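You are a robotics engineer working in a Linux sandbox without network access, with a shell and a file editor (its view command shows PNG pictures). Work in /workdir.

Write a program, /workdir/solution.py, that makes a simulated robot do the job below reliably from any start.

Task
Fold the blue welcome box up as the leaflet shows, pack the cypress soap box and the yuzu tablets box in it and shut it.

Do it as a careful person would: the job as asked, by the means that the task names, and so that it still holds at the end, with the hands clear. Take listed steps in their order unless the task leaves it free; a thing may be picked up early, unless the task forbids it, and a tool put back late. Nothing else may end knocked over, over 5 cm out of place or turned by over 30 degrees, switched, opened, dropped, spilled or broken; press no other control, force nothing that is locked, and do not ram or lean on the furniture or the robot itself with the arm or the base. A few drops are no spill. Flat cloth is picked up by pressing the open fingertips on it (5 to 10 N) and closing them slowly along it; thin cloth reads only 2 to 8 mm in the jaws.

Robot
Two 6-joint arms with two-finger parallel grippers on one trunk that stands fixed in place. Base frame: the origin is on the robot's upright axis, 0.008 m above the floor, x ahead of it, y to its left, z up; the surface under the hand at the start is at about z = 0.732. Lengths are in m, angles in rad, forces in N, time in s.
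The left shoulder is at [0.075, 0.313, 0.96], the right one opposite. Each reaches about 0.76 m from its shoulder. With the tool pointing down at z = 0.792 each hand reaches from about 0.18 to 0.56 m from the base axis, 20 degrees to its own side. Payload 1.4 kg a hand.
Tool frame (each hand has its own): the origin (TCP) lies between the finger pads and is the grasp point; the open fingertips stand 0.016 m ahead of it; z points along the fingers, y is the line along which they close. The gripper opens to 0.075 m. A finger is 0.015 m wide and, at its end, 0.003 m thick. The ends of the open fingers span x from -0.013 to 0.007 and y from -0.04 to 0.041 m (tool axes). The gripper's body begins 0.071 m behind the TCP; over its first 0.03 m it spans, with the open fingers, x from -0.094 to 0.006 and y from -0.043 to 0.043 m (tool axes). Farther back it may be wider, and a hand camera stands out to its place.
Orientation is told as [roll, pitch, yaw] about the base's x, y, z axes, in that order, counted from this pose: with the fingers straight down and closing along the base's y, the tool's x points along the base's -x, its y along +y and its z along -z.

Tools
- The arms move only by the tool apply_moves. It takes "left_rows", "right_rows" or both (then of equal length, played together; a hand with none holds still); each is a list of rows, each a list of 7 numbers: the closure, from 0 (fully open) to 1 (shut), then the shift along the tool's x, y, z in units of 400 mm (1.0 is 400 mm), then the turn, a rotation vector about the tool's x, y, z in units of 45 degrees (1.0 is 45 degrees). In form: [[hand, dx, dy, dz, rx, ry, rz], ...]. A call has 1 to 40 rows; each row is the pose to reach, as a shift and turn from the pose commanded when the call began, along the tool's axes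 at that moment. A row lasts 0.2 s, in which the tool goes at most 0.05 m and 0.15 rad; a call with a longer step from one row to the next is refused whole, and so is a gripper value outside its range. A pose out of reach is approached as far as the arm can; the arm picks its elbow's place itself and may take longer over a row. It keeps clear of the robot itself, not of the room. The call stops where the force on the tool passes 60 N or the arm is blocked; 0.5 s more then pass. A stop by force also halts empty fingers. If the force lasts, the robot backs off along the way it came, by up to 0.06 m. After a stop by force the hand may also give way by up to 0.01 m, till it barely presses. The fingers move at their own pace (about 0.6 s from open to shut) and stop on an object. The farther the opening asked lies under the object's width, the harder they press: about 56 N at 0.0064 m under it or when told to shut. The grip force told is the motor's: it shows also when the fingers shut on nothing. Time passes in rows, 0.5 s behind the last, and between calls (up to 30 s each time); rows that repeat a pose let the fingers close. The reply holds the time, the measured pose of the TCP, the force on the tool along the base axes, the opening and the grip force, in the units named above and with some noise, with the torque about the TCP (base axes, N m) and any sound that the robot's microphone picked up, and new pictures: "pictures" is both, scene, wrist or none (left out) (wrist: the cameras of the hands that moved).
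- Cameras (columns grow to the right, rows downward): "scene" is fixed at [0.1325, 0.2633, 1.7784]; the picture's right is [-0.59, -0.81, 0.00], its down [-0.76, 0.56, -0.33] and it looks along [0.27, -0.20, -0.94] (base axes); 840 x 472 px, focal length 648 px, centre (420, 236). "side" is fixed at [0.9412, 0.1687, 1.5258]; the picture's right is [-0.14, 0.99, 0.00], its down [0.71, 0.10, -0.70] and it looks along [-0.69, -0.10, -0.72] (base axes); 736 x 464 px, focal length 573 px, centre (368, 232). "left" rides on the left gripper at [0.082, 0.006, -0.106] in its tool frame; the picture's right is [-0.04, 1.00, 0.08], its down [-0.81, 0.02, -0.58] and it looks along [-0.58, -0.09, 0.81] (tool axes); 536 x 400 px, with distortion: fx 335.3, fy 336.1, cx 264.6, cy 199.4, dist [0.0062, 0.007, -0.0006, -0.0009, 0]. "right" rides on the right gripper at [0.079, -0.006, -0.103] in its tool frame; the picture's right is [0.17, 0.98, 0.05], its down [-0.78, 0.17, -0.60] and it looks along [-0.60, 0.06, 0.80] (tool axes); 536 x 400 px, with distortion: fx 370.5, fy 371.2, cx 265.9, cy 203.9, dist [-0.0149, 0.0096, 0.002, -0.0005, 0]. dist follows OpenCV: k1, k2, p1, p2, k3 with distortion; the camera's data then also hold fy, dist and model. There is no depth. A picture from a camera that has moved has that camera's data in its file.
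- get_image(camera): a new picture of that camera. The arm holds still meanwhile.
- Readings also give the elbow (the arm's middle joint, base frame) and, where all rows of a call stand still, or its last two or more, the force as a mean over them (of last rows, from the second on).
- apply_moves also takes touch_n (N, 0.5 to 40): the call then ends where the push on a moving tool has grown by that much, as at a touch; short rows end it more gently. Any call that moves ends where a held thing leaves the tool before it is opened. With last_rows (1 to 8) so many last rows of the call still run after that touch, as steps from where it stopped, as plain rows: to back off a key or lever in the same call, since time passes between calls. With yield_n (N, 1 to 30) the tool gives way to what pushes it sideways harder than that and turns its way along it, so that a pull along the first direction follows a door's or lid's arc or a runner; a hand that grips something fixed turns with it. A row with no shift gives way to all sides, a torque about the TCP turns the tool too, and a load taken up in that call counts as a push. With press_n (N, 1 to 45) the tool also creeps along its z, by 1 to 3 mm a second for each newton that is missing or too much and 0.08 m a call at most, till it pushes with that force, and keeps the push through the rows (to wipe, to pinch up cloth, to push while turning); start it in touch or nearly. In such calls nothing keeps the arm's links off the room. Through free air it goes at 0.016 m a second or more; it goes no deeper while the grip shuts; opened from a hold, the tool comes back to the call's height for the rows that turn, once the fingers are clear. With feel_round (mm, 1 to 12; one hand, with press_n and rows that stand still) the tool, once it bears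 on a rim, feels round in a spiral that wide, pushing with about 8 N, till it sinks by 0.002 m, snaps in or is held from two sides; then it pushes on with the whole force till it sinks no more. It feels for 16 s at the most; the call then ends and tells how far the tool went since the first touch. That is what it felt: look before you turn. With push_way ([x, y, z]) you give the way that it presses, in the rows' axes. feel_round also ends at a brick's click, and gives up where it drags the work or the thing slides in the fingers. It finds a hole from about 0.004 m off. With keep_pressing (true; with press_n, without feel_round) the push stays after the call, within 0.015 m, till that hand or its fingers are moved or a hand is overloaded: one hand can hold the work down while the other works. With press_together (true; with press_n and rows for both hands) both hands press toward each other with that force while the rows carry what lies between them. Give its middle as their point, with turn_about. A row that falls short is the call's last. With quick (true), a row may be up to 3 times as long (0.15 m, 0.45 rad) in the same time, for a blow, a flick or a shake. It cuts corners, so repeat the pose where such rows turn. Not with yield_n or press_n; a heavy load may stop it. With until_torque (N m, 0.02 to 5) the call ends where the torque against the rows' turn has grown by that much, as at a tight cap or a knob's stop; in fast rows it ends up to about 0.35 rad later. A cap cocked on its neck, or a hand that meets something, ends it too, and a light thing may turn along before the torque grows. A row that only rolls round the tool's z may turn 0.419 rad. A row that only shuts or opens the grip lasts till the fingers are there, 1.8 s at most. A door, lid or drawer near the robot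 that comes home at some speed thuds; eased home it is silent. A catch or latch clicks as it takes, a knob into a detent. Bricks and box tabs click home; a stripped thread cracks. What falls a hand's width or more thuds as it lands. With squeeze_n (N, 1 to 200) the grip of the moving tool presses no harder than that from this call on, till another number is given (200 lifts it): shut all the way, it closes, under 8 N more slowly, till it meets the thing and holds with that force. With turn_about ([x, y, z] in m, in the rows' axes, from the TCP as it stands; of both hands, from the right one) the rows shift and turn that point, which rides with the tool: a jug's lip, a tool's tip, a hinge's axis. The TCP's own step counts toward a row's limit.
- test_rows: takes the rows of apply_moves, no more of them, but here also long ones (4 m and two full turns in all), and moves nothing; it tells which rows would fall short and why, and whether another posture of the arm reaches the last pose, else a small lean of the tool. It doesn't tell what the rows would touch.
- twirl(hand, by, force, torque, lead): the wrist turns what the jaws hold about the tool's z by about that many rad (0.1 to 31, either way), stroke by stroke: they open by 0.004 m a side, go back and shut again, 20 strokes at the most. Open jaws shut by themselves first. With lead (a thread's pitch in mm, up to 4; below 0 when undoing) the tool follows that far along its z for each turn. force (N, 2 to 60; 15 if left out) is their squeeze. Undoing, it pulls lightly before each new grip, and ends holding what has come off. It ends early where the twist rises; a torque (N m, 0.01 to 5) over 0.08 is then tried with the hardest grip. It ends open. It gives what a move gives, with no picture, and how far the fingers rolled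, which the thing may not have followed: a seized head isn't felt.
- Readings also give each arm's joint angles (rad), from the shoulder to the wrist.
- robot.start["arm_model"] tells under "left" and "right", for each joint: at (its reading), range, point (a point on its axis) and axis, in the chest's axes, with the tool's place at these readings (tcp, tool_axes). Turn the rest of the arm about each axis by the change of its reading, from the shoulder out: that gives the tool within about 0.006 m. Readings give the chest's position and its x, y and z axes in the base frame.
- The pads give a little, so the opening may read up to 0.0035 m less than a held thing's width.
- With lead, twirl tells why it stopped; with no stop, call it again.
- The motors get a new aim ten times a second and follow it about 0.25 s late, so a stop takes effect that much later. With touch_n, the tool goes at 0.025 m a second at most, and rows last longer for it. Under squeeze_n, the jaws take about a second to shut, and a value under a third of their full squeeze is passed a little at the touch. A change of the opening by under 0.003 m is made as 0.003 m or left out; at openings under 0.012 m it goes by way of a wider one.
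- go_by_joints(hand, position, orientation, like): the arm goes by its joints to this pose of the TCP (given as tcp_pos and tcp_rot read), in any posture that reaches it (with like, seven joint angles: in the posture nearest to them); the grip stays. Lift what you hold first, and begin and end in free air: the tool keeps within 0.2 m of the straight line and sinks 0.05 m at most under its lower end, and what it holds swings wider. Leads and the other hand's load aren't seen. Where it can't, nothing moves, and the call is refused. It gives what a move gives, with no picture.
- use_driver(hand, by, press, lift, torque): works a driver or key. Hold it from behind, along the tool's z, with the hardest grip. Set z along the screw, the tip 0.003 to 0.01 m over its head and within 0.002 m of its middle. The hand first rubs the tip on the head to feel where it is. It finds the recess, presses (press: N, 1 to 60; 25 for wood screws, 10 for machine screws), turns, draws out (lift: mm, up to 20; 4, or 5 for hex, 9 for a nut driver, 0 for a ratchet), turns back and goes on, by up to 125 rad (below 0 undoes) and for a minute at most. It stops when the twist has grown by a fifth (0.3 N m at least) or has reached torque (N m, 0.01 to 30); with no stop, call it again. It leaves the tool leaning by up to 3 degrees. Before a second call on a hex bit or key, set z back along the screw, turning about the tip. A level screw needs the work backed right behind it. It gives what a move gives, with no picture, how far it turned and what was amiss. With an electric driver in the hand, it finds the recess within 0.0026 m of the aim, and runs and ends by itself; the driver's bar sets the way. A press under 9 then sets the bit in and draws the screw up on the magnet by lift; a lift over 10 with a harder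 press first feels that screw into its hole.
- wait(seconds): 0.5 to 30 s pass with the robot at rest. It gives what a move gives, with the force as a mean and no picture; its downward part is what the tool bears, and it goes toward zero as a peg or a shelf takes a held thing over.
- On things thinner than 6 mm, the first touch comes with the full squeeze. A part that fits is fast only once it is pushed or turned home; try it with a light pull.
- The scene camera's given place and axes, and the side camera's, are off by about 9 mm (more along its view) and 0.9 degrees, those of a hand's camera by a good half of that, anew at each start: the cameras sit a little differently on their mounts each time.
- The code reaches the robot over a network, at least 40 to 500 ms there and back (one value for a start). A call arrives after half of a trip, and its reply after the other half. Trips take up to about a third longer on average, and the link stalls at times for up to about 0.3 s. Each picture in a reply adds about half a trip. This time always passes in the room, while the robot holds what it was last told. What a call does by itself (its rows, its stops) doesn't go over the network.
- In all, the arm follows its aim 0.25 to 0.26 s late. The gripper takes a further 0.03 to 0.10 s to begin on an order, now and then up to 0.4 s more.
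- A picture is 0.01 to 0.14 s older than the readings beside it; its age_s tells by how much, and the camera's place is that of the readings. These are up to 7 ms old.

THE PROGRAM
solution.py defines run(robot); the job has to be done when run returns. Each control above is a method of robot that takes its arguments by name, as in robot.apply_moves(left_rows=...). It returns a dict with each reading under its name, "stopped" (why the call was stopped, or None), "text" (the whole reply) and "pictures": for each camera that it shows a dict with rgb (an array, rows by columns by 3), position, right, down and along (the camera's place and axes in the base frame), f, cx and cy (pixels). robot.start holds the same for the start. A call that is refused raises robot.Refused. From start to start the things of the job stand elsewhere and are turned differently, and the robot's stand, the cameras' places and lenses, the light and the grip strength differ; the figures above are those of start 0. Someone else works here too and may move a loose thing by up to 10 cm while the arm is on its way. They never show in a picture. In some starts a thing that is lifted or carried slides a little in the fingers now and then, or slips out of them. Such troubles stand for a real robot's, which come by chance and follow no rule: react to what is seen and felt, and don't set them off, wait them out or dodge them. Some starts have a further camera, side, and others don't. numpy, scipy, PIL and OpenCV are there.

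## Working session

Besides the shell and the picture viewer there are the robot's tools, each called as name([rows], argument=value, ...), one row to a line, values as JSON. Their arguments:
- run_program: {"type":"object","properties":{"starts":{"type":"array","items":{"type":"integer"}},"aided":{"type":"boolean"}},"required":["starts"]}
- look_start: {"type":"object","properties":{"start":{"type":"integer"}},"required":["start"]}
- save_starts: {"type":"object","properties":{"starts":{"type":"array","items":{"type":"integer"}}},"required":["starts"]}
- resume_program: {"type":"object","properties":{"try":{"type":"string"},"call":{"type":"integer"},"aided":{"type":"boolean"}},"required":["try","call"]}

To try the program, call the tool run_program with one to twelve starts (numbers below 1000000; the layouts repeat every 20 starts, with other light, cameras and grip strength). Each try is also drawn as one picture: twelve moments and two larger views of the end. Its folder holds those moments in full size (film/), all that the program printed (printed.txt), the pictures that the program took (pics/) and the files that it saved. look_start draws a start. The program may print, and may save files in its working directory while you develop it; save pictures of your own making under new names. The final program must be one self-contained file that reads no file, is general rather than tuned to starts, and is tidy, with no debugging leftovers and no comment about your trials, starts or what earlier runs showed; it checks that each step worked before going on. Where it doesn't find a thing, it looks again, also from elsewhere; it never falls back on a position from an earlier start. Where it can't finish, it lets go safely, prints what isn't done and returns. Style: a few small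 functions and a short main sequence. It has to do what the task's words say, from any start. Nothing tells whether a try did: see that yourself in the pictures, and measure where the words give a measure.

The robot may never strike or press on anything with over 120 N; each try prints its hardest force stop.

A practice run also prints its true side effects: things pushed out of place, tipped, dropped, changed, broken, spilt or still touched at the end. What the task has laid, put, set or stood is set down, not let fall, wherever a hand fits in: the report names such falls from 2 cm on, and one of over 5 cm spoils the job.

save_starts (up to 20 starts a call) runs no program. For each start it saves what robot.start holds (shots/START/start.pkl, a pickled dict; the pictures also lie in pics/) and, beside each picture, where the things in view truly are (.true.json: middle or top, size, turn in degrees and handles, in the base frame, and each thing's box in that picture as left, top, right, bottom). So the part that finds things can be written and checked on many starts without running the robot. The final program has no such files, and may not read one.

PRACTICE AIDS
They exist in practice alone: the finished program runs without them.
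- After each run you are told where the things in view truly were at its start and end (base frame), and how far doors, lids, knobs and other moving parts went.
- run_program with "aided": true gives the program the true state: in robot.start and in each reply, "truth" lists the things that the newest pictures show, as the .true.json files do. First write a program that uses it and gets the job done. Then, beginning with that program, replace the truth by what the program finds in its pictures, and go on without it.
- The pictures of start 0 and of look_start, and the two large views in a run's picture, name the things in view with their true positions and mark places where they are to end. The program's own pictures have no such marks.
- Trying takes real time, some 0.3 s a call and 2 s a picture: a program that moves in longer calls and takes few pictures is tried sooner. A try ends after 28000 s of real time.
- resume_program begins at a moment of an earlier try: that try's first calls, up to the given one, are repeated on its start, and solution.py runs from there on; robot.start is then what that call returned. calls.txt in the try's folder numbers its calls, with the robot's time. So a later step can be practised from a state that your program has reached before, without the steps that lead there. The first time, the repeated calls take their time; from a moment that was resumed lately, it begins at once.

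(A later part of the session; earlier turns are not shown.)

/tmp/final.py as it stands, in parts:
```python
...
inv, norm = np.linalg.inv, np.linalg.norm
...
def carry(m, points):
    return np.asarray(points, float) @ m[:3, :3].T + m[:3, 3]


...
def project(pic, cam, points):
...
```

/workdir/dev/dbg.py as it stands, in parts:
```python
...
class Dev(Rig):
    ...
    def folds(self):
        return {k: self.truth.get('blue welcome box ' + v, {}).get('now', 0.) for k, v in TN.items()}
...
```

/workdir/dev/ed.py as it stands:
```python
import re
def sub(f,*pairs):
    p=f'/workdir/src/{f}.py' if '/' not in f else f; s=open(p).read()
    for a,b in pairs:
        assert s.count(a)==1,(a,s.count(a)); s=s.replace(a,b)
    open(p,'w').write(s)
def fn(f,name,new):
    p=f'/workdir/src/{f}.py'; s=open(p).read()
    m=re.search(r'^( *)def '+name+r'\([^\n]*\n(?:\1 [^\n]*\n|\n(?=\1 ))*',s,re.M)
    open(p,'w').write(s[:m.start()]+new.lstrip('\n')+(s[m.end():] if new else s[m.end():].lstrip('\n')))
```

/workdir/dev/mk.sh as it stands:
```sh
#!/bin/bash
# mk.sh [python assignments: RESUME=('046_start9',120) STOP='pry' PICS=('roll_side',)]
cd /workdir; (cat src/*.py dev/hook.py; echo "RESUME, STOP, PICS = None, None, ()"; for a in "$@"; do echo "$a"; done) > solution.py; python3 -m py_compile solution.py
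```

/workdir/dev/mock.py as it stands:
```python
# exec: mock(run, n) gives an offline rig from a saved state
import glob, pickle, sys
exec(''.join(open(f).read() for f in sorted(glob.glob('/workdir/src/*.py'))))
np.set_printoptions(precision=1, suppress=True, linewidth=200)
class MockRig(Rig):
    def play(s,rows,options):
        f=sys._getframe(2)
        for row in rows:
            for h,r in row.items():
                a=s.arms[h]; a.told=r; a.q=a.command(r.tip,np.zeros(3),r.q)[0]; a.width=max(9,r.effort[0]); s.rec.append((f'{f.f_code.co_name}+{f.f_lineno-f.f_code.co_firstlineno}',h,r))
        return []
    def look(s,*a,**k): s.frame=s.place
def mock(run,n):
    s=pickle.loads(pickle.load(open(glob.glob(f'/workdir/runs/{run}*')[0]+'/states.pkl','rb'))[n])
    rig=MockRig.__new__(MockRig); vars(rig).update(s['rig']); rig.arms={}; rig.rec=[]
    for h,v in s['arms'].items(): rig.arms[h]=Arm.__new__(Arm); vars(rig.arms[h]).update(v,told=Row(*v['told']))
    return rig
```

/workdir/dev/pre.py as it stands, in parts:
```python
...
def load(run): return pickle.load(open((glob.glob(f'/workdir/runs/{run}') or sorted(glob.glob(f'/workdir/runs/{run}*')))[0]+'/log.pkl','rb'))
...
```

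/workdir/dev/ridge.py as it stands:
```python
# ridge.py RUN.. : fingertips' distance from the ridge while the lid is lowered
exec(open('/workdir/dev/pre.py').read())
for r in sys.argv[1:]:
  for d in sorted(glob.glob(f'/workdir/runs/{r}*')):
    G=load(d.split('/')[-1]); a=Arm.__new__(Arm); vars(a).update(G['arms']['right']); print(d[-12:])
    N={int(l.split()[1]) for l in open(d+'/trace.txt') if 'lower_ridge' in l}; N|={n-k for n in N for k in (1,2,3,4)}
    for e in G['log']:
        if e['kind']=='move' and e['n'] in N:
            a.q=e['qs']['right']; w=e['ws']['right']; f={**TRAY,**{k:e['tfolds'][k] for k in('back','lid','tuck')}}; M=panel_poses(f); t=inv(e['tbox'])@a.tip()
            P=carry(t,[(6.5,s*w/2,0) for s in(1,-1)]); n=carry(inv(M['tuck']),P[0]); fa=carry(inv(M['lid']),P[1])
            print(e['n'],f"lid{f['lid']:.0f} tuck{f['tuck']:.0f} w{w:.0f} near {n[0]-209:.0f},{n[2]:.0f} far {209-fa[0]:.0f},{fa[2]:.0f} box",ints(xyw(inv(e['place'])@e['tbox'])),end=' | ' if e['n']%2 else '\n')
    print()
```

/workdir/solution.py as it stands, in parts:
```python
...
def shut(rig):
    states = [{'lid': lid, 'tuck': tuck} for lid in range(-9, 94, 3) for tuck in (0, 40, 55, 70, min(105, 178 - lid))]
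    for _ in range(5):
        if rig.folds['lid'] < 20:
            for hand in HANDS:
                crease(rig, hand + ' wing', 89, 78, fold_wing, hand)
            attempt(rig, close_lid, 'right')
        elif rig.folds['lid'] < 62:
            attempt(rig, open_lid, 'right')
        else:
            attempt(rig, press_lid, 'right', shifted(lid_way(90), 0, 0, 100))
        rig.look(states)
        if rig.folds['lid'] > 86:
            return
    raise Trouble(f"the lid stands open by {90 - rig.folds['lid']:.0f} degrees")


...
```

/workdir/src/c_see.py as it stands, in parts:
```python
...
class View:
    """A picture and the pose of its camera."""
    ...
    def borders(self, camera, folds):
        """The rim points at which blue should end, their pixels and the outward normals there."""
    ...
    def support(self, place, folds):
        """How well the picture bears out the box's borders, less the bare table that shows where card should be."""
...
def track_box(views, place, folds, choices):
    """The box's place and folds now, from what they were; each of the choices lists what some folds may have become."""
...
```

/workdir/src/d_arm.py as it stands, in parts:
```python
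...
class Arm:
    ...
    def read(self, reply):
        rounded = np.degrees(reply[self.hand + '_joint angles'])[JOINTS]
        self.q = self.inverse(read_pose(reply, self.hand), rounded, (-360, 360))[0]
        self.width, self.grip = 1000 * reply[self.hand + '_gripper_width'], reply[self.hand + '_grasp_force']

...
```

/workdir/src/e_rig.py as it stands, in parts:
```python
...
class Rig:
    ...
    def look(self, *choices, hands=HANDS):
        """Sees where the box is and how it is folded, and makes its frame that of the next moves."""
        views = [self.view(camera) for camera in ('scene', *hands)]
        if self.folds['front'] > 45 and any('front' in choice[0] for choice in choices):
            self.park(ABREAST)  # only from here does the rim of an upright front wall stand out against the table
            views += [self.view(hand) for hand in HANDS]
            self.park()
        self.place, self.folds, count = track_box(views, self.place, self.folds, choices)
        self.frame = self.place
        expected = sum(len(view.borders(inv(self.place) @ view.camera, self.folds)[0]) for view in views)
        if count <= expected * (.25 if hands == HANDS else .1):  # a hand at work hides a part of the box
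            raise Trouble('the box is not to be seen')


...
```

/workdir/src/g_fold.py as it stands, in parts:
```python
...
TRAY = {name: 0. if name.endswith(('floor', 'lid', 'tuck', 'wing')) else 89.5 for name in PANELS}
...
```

resume_program(try="120_start400", call=1041, aided=true)

```text
start 400: the program ran to its end; ended at 2459 s after 67 calls; force stops 0; side effects: none; picture: runs/127_start400/film.png
truly, at the start (base frame, m): blue welcome box middle [0.265, -0.015, 0.734], turned -92.0 degrees; cypress soap box middle [0.455, -0.228, 0.741], turned -89.0 degrees; blue welcome box inside top [0.269, -0.015, 0.735], turned -92.0 degrees; yuzu tablets box middle [0.445, 0.401, 0.741], turned -53.0 degrees; blue welcome box right back ear middle [0.341, -0.13, 0.734], turned to 0.0 degrees (shut 90.0, open 0.0); blue welcome box back wall middle [0.346, -0.017, 0.734], turned to -0.0 degrees (shut 90.0, open 0.0); blue welcome box right outer wall middle [0.262, -0.138, 0.734], turned to -0.0 degrees (shut 90.0, open 0.0); blue welcome box left back ear middle [0.348, 0.095, 0.734], turned to 0.0 degrees (shut 90.0, open 0.0); blue welcome box right wall top middle [0.261, -0.17, 0.734], turned to -0.0 degrees (shut 90.0, open 0.0); blue welcome box right lid wing middle [0.422, -0.123, 0.734], turned to 0.0 degrees (shut 90.0, open 0.0); blue welcome box left inner wall middle [0.271, 0.171, 0.734], turned to -0.0 degrees (shut 90.0, open 0.0); blue welcome box left lid wing middle [0.428, 0.083, 0.734], turned to 0.0 degrees (shut 90.0, open 0.0); blue welcome box left wall top middle [0.27, 0.14, 0.734], turned to -0.0 degrees (shut 90.0, open 0.0); blue welcome box lid middle [0.425, -0.02, 0.734], turned to -0.0 degrees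 (shut 90.0, open 0.0); blue welcome box right inner wall middle [0.26, -0.201, 0.734], turned to -0.0 degrees (shut 90.0, open 0.0); blue welcome box right front ear middle [0.183, -0.125, 0.734], turned to -0.0 degrees (shut 90.0, open 0.0)
truly, at the end (base frame, m): blue welcome box middle [0.372, -0.008, 0.734], turned -88.0 degrees; cypress soap box middle [0.386, -0.001, 0.744], turned 93.0 degrees; yuzu tablets box middle [0.386, -0.012, 0.761], turned -88.0 degrees; blue welcome box right wall top middle [0.376, -0.098, 0.791], turned to 93.8 degrees (shut 90.0, open 0.0); blue welcome box left wall top middle [0.369, 0.082, 0.791], turned to 94.1 degrees (shut 90.0, open 0.0); blue welcome box right outer wall middle [0.376, -0.101, 0.763], turned to 89.5 degrees (shut 90.0, open 0.0); blue welcome box right lid wing middle [0.377, -0.088, 0.77], turned to 93.9 degrees (shut 90.0, open 0.0); blue welcome box right inner wall middle [0.376, -0.094, 0.763], turned to 85.5 degrees (shut 90.0, open 0.0); blue welcome box left outer wall middle [0.368, 0.085, 0.763], turned to 89.5 degrees (shut 90.0, open 0.0); blue welcome box left lid wing middle [0.37, 0.074, 0.77], turned to 91.0 degrees (shut 90.0, open 0.0); blue welcome box left inner wall middle [0.369, 0.078, 0.763], turned to 85.2 degrees (shut 90.0, open 0.0); blue welcome box tuck flap middle [0.324, -0.01, 0.764], turned to 89.2 degrees (shut 90.0, open 0.0); blue welcome box front wall middle [0.321, -0.01, 0.762], turned to 89.3 degrees (shut 90.0, open 0.0); blue welcome box lid middle [0.373, -0.008, 0.791], turned to 90.3 degrees (shut 90.0, open 0.0); blue welcome box back wall middle [0.423, -0.006, 0.763], turned to 90.7 degrees (shut 90.0, open 0.0)
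truly, parts that move: blue welcome box right back ear turns from 90 (shut) to 0 (open) degrees: 0 at the start, 0 to 0 on the way, 0 at the end; blue welcome box back wall turns from 90 (shut) to 0 (open) degrees: -0 at the start, -0 to 91.3 on the way, 90.7 at the end; blue welcome box right outer wall turns from 90 (shut) to 0 (open) degrees: -0 at the start, -0 to 89.5 on the way, 89.5 at the end; blue welcome box left back ear turns from 90 (shut) to 0 (open) degrees: 0 at the start, 0 to 0 on the way, 0 at the end; blue welcome box right wall top turns from 90 (shut) to 0 (open) degrees: -0 at the start, -0 to 93.8 on the way, 93.8 at the end; blue welcome box right lid wing turns from 90 (shut) to 0 (open) degrees: 0 at the start, 0 to 93.9 on the way, 93.9 at the end; blue welcome box left inner wall turns from 90 (shut) to 0 (open) degrees: -0 at the start, -0 to 85.2 on the way, 85.2 at the end; blue welcome box left lid wing turns from 90 (shut) to 0 (open) degrees: 0 at the start, 0 to 91 on the way, 91 at the end
STOP 230 s
```

```bash
cd /workdir && python3 dev/ridge.py 127; grep "look\|close_lid+1" runs/127_start400/trace.txt | cut -c1-110 | tail -16; cat src/c_see.py
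```

```text
127_start400
1058 lid2 tuck55 w2 near 15,1 far -10,12 box 1,0,1
1059 lid2 tuck50 w30 near 63,-18 far -63,7 box 1,0,1 | 1060 lid3 tuck52 w50 near 35,-3 far -23,-25 box 1,0,1
1061 lid16 tuck90 w52 near 33,0 far 19,-15 box 1,0,1 | 1062 lid20 tuck101 w45 near 35,0 far 27,-6 box 1,0,1
1063 lid19 tuck99 w45 near 35,0 far 25,-6 box 1,0,1 | 1064 lid20 tuck100 w45 near 35,-0 far 26,-5 box 1,0,1
1065 lid24 tuck100 w48 near 41,-0 far 29,-2 box 1,0,1 | 1066 lid27 tuck104 w45 near 40,-0 far 29,-1 box 1,0,1
1067 lid32 tuck106 w45 near 40,-1 far 29,-2 box 1,0,1 | 1068 lid36 tuck109 w45 near 42,-1 far 31,-2 box 1,0,1
1069 lid40 tuck111 w45 near 43,-2 far 31,-1 box 1,0,1 | 1070 lid45 tuck112 w45 near 44,-2 far 31,-1 box 1,0,1
1071 lid50 tuck113 w45 near 44,-2 far 32,-1 box 1,0,1 | 1072 lid56 tuck113 w45 near 44,-2 far 32,-0 box 1,0,1
1073 lid61 tuck112 w45 near 43,-2 far 31,-1 box 1,0,1 | 
0 1046   look 372,-6,1 e0,-1,0 front89+1 back90-1 lfe89+0 lbe89+0 lw91+2 lo90-1 lt94-5 li85+4 rfe89+0 rbe89+0 
1 1074 close_lid+10 lid=74 tuck=101|| r -32,-19,71 e-4,2,-3
1 1075 close_lid+11 lid=81 tuck=97|| r -40,-18,66 e-7,3,-8
1 1076 close_lid+12 || r -50,-18,71 e-5,4,-7
0 1082   look 372,-10,2 e0,-1,0 lid76+16 tuck100-16
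0 1093   look 371,-11,2 e-1,-1,0 lid80+12 tuck98-12
0 1104   look 372,-11,2 e0,-1,0 lid90+1 tuck89-5


# ---------------------------------------------------------------- seeing

BLUE = 1.55  # the card's blue over its red, at the least, in a balanced picture
CELL = 2.
MAP = np.stack(np.meshgrid(np.arange(-100, 900, CELL), np.arange(-700, 700, CELL), 0., indexing='ij'), -1)[:, :, 0]


def cells(points):
    """Where points lie in MAP, as OpenCV's columns and rows."""
    return np.round((points - MAP[0, 0])[:, 1::-1] / CELL).astype(np.int32)


def cooled(pic, gain):
    """A picture with its blue raised against its red."""
    return {**pic, 'rgb': cv2.transform(pic['rgb'], np.diag([gain ** -.5, 1, gain ** .5]))}


class View:
    """A picture and the pose of its camera."""

    def __init__(self, pic, camera):
        self.pic, self.camera = pic, camera
        rgb = pic['rgb'].astype(np.float32)
        soft = cv2.GaussianBlur(rgb, (0, 0), .7)
        self.tint = rgb[..., 2] - rgb[..., 0]
        cold = (soft[..., 2] - soft[..., 0]) / (soft.sum(2) + 30)
        self.blue = np.clip(cold / np.clip(.7 * np.median(np.r_[cold[cold > .04], .17]), .06, .12), -1, 1)
        warm = soft[..., 0] - soft[..., 2]
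        self.bare = cv2.erode(np.uint8(warm > max(8, .45 * np.percentile(warm, 80))), np.ones((5, 5)))

    def borders(self, camera, folds):
        """The rim points at which blue should end, their pixels and the outward normals there."""
        which = np.arange(len(RIM))
        points, ahead = rim_points(folds, which), rim_points(folds, which, 1.)
        rays = points - camera[:3, 3]
        aside = np.cross(rays, ahead - points)
        aside *= (.5 / self.pic['f'] * norm(rays, axis=1) / (norm(aside, axis=1) + 1e-9))[:, None]
        inner, outer = meets_blue(folds, camera[:3, 3], np.r_[rays - aside, rays + aside]).reshape(2, -1)
        aside *= (1. * inner - outer)[:, None]
        uv, on, off = project(self.pic, camera, [points, ahead, points + aside])
        normals = (on - uv)[:, ::-1] * (1, -1)
        normals *= (np.sign(((off - uv) * normals).sum(1)) / (norm(normals, axis=1) + 1e-9))[:, None]
        keep = (inner != outer) & (uv > 6).all(1) & (uv < np.subtract(self.blue.shape[::-1], 7)).all(1)
        keep[keep] = meets_blue(folds, camera[:3, 3], (rays - 4.5 * aside)[keep])  # a face seen edge-on shows no colour
        return which[keep], uv[keep], normals[keep]

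    def edges(self, camera, folds, reach):
        """Like borders, but with the pixels at which blue does end, looked for within reach."""
        which, uv, normals = self.borders(camera, folds)
        if not len(which):
            return which, uv, normals
        steps = np.arange(-reach - 2.5, reach + 2.6, .5)
        lines, along = uv[:, None] + steps[:, None] * normals[:, None], normals[:, None, ::-1] * (1, -1)
        tint, blue = (sum(sample(m, lines + k * along) for k in (-1, 0, 1)) / 3 for m in (self.tint, self.blue))
        drop = tint[:, 2:-6] - tint[:, 6:-2]
        ends = (blue[:, :-8] > .6) & (np.minimum(blue[:, 6:-2], blue[:, 8:]) < .2)
        i, k = np.arange(len(uv)), np.argmax((drop * ends)[:, 1:-1], 1) + 1
        a, b, c = drop[i, k - 1], drop[i, k], drop[i, k + 1]
        offset = steps[k + 4] + .25 * (a - c) / np.minimum(a - 2 * b + c, -1e-3)
        seen = uv + offset[:, None] * normals
        across, aside = (np.abs(seen @ d.T - (uv * d).sum(1)) for d in (normals, along[:, 0]))
        rivals = (normals @ normals.T > .8) & (aside < 5) & (across < np.abs(offset)[:, None] - 1)
        found = ends[i, k] & (b >= np.maximum(a, c)) & (b > 8) & ~rivals.any(1)
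        return which[found], seen[found], normals[found]

    def support(self, place, folds):
        """How well the picture bears out the box's borders, less the bare table that shows where card should be."""
        _, uv, normals = self.borders(inv(place) @ self.camera, folds)
        if not len(uv):
            return 0.
        inner, *outer = np.maximum(sample(self.blue, np.array([uv + k * normals for k in (-1.8, .8, 1.6)])), 0)
        shape = np.zeros_like(self.bare)
        for p in outlines(place, folds):
            cv2.fillConvexPoly(shape, np.round(project(self.pic, self.camera, p)).astype(np.int32), 1)
        pixel = norm((self.camera - place)[:3, 3]) / self.pic['f']
        return np.sum(inner * (1 - 1.7 * np.minimum(*outer)) - .3) - np.count_nonzero(shape & self.bare) * pixel ** 2 / 15

    def from_above(self, image, height):
        """An image of this view, laid out on MAP at that height."""
        return sample(image, project(self.pic, self.camera, MAP + (0, 0, height)))


def fit_edges(views, model, sigma, reaches):
    """Fits x so that model(x), each view's camera in the box frame and the folds, explains the edges seen.

    Gives x, its information matrix and the number of rim points that agree."""
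    x = np.zeros(len(sigma))
    for reach in reaches:
        cameras, folds = model(x)
        found = [view.edges(camera, folds, reach) for view, camera in zip(views, cameras)]

        def misses(y):
            cameras, folds = model(y)
            return np.concatenate([((project(view.pic, camera, rim_points(folds, which)) - uv) * normals).sum(1)
                                   for view, camera, (which, uv, normals) in zip(views, cameras, found)])

        x, information = solve(misses, sigma, reach / 4, x)
    return x, information, np.sum(np.abs(misses(x)) < .8)


def search_box(view, place, folds, reach, turns):
    """The place near this one at which the box's silhouette covers the blue in the picture best, and how well."""
    half = int(300 / CELL)
    (column, row), = cells(place[None, :3, 3])
    size = 2 * (half + int(reach / CELL)) + 1
    blue = cv2.getRectSubPix(view.from_above(view.blue, place[2, 3]), (size, size), (float(column), float(row)))
    eye, found = view.camera[:3, 3] - place[:3, 3], []
    for deg in turns:
        turned, shape = pose(rz(deg) @ place[:3, :3]), np.zeros((2 * half + 1,) * 2, np.float32)
        for p in outlines(turned, folds):
            shadow = eye + (p - eye) * eye[2] / (eye[2] - p[:, 2:])
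            cv2.fillConvexPoly(shape, np.round(shadow[:, 1::-1] / CELL + half).astype(np.int32), 1)
        pattern = 2 * shape - cv2.dilate(shape, np.ones((17, 17)))
        _, score, _, at_cell = cv2.minMaxLoc(cv2.matchTemplate(blue, pattern, cv2.TM_CCORR))
        shift = CELL * (np.array(at_cell[::-1]) - int(reach / CELL))
        found.append((pose(p=place[:3, 3] + (*shift, 0)) @ turned, score / np.abs(pattern).sum()))
    return max(found, key=lambda f: f[1])


def aim_camera(view, place, spread):
    """The camera's pose, within spread of the given one, at which the flat blank covers the blue in the picture best."""
    inside = np.zeros(MAP.shape[:2], np.uint8)
    for p in outlines(place, {}):
        cv2.fillConvexPoly(inside, cells(p), 1)
    signs = (2. * inside - cv2.dilate(inside, np.ones((21, 21))))[::4, ::4]
    points, signs = MAP[::4, ::4][signs != 0] + (0, 0, place[2, 3] + CARD), signs[signs != 0]
    camera = view.camera
    for limit in (spread, spread / 2.5, spread / 6):
        tilts = np.linspace(-limit, limit, 9)
        camera = max((camera @ nudge((0, 0, 3 * z, a, b, c)) for a, b, c, z in product(tilts, tilts, *[tilts[1::3]] * 2)),
                     key=lambda m: sample(view.blue, project(view.pic, m, points[None]))[0] @ signs)
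    return camera


def fit_camera(view, place, spreads):
    """The camera's pose over the flat blank and its information matrix, or None; its aim may be off by these spreads."""
    def fit(camera):
        x, information, count = fit_edges([view], lambda y: ([camera @ nudge(y)], {}), [15] * 3 + [3] * 3, (14, 9, 5, 3, 2))
        return count, camera @ nudge(x), information

    count, camera, information = max((fit(inv(place) @ aim_camera(view, place, s)) for s in spreads), key=lambda f: f[0])
    return (camera, information) if count > max(60, .25 * len(view.borders(camera, {})[0])) else None


def fit_box(views, place, folds, free):
    """The box's place and free folds from a close guess at them, and the number of rim points that agree."""
    def state(y):
        return place @ pose(rz(y[2]), (*y[:2], 0)), {**folds, **{name: folds[name] + d for name, d in zip(free, y[3:])}}

    def model(y):
        moved, bent = state(y)
        return [inv(moved) @ view.camera for view in views], bent

    x, _, count = fit_edges(views, model, [10, 10, 5] + [2] * len(free), (8, 4, 2, 2))
    return *state(x), count


def track_box(views, place, folds, choices):
    """The box's place and folds now, from what they were; each of the choices lists what some folds may have become."""
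    def refine(place, folds):
        for _ in range(2):
            for choice in choices:
                folds = max(({**folds, **change} for change in choice),
                            key=lambda f: sum(view.support(place, f) for view in views))
            place, folds, count = fit_box(views, place, folds, free)
        return place, folds, count

    named = {name for choice in choices for name in choice[0]}
    free = [name for name in folds if name in named or folds['left outer'] < 82]  # rolled sides make the tray rigid
    guesses = [place, search_box(views[0], place, folds, 130, range(-40, 41, 2))[0]]
    if np.less(gap(*guesses), (5, 2.5)).all():
        guesses.pop()
    return max((refine(guess, folds) for guess in guesses), key=lambda fit: fit[2])
```

```bash
cd /workdir && cat > dev/lidlook.py <<'E'
exec(open('/workdir/dev/mock.py').read())
L=pickle.load(open('/workdir/runs/127_start400/log.pkl','rb'))['log']
ims=[]
for e in L:
    if e['kind']=='pic' and e['n']>1078:
        f={**TRAY,**e['tfolds'],'floor':0}; pl=[x for x in L if x['kind']=='look' and x['n']>=e['n']-4][0]['place']
        v=View(e['pic'],e['camera'])
        print(e['n'],e['cam'],round(f['lid']),[int(v.support(pl,{**f,'lid':lid,'tuck':min(105,178-lid)})) for lid in range(66,94,3)])
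        c=project(e['pic'],e['camera'],carry(pl,(0,0,40))); r=70 if e['cam']=='scene' else 160; s=320/2/r
        im=cv2.warpAffine(np.uint8(255*(e['pic']['rgb']/255.)**.7),np.array([[s,0,160-s*c[0]],[0,s,160-s*c[1]]]),(320,320),flags=cv2.INTER_CUBIC)
        for p in v.borders(inv(pl)@v.camera,f)[1][::2]: cv2.circle(im,tuple(np.int32((p-c)*s+160).tolist()),1,(255,0,0),-1)
        ims.append(im)
cv2.imwrite('/workdir/v/m.png',np.vstack([np.hstack(ims[i:i+5]) for i in (0,10)])[...,::-1])
E
python3 dev/lidlook.py
```

```text
1080 scene 76 [155, 136, 134, 136, 158, 159, 159, 159, 159, 136]
1081 left 76 [46, 46, 63, 79, 96, 86, 76, 82, 101, 107]
1082 right 76 [-28, -4, 4, 16, 34, 23, 15, 12, 18, 18]
1084 left 76 [36, 53, 73, 77, 114, 108, 56, 64, 65, 65]
1085 right 76 [4, 20, 36, 44, 64, 71, 44, 24, 15, 15]
1091 scene 80 [162, 143, 140, 143, 164, 165, 165, 165, 165, 143]
1092 left 80 [23, 34, 43, 68, 72, 85, 91, 87, 103, 98]
1093 right 80 [-37, -13, -1, 14, 27, 40, 47, 39, 45, 43]
1095 left 80 [-10, 3, 27, 53, 67, 87, 104, 57, 50, 50]
1096 right 80 [-12, 2, 17, 35, 48, 66, 97, 54, 39, 39]
1102 scene 90 [154, 135, 135, 135, 156, 158, 158, 157, 156, 135]
1103 left 90 [2, 4, 20, 38, 53, 69, 84, 90, 106, 110]
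1104 right 90 [-24, 1, 8, 27, 45, 63, 76, 87, 104, 103]
1106 left 90 [-34, -15, 3, 27, 47, 71, 88, 93, 101, 101]
1107 right 90 [-33, -21, 0, 15, 30, 47, 44, 56, 63, 63]
```

View /workdir/v/m.png

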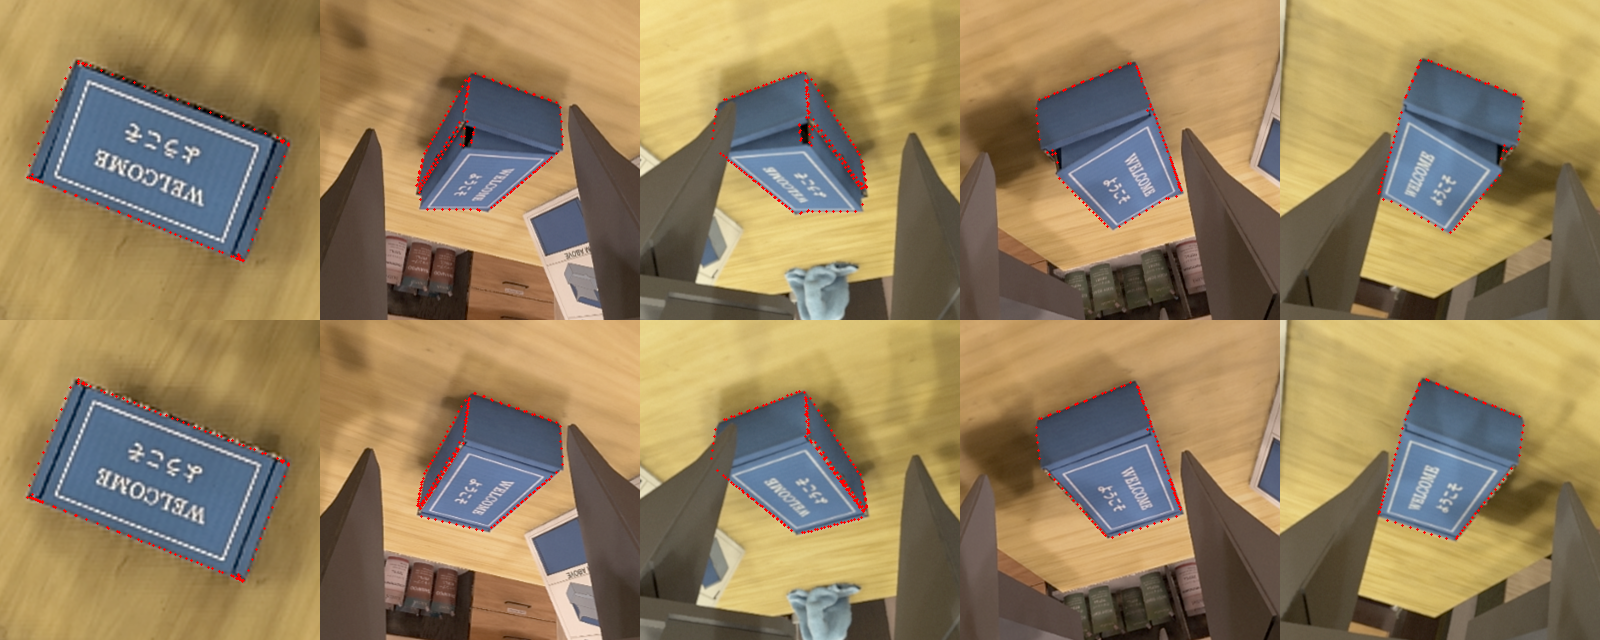

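```bash
cd /workdir && python3 - <<'E'
exec(open('/workdir/dev/mock.py').read())
L=pickle.load(open('/workdir/runs/127_start400/log.pkl','rb'))['log']
for k in [x for x in L if x['kind']=='look' and x['n']>1078]:
    V=[View(e['pic'],e['camera']) for e in L if e['kind']=='pic' and k['n']-2<=e['n']<=k['n']+3]
    for name,vs in (('all',V),('abreast',V[:1]+V[3:])):
        p,f,c=track_box(vs,*k['before'],k['choices'])
        ex=sum(len(v.borders(inv(p)@v.camera,f)[0]) for v in vs)
        print(name,'true',k['tfolds']['back'],k['tfolds']['lid'],'seen %.1f %.1f tuck %.0f'%(f['back'],f['lid'],f['tuck']),c,ex)
E
```

```text
all true 90.6 75.9 seen 89.5 77.6 tuck 98 730 1302
abreast true 90.6 75.9 seen 89.5 77.3 tuck 98 446 612
all true 90.6 80.4 seen 89.5 81.8 tuck 95 798 1315
abreast true 90.6 80.4 seen 89.5 81.9 tuck 94 446 632
all true 90.7 90.3 seen 89.5 91.6 tuck 85 852 1307
abreast true 90.7 90.3 seen 89.5 89.8 tuck 88 503 695
```

```bash
cd /workdir && python3 - <<'E'
exec(open('dev/ed.py').read())
sub('e_rig',("any('front' in choice[0] for choice in choices):","any({'front', 'lid'} & set(choice[0]) for choice in choices):"),
 ("# only from here does the rim of an upright front wall stand out against the table","# only from here do an upright front wall and a low lid stand out against the table"))
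sub('i_shut',("if rig.folds['lid'] > 86:","if rig.folds['lid'] > 87:"))
E
grep -n "ABREAST)" -B1 src/e_rig.py; dev/mk.sh
```

```text
171-        if self.folds['front'] > 45 and any({'front', 'lid'} & set(choice[0]) for choice in choices):
172:            self.park(ABREAST)  # only from here do an upright front wall and a low lid stand out against the table
```

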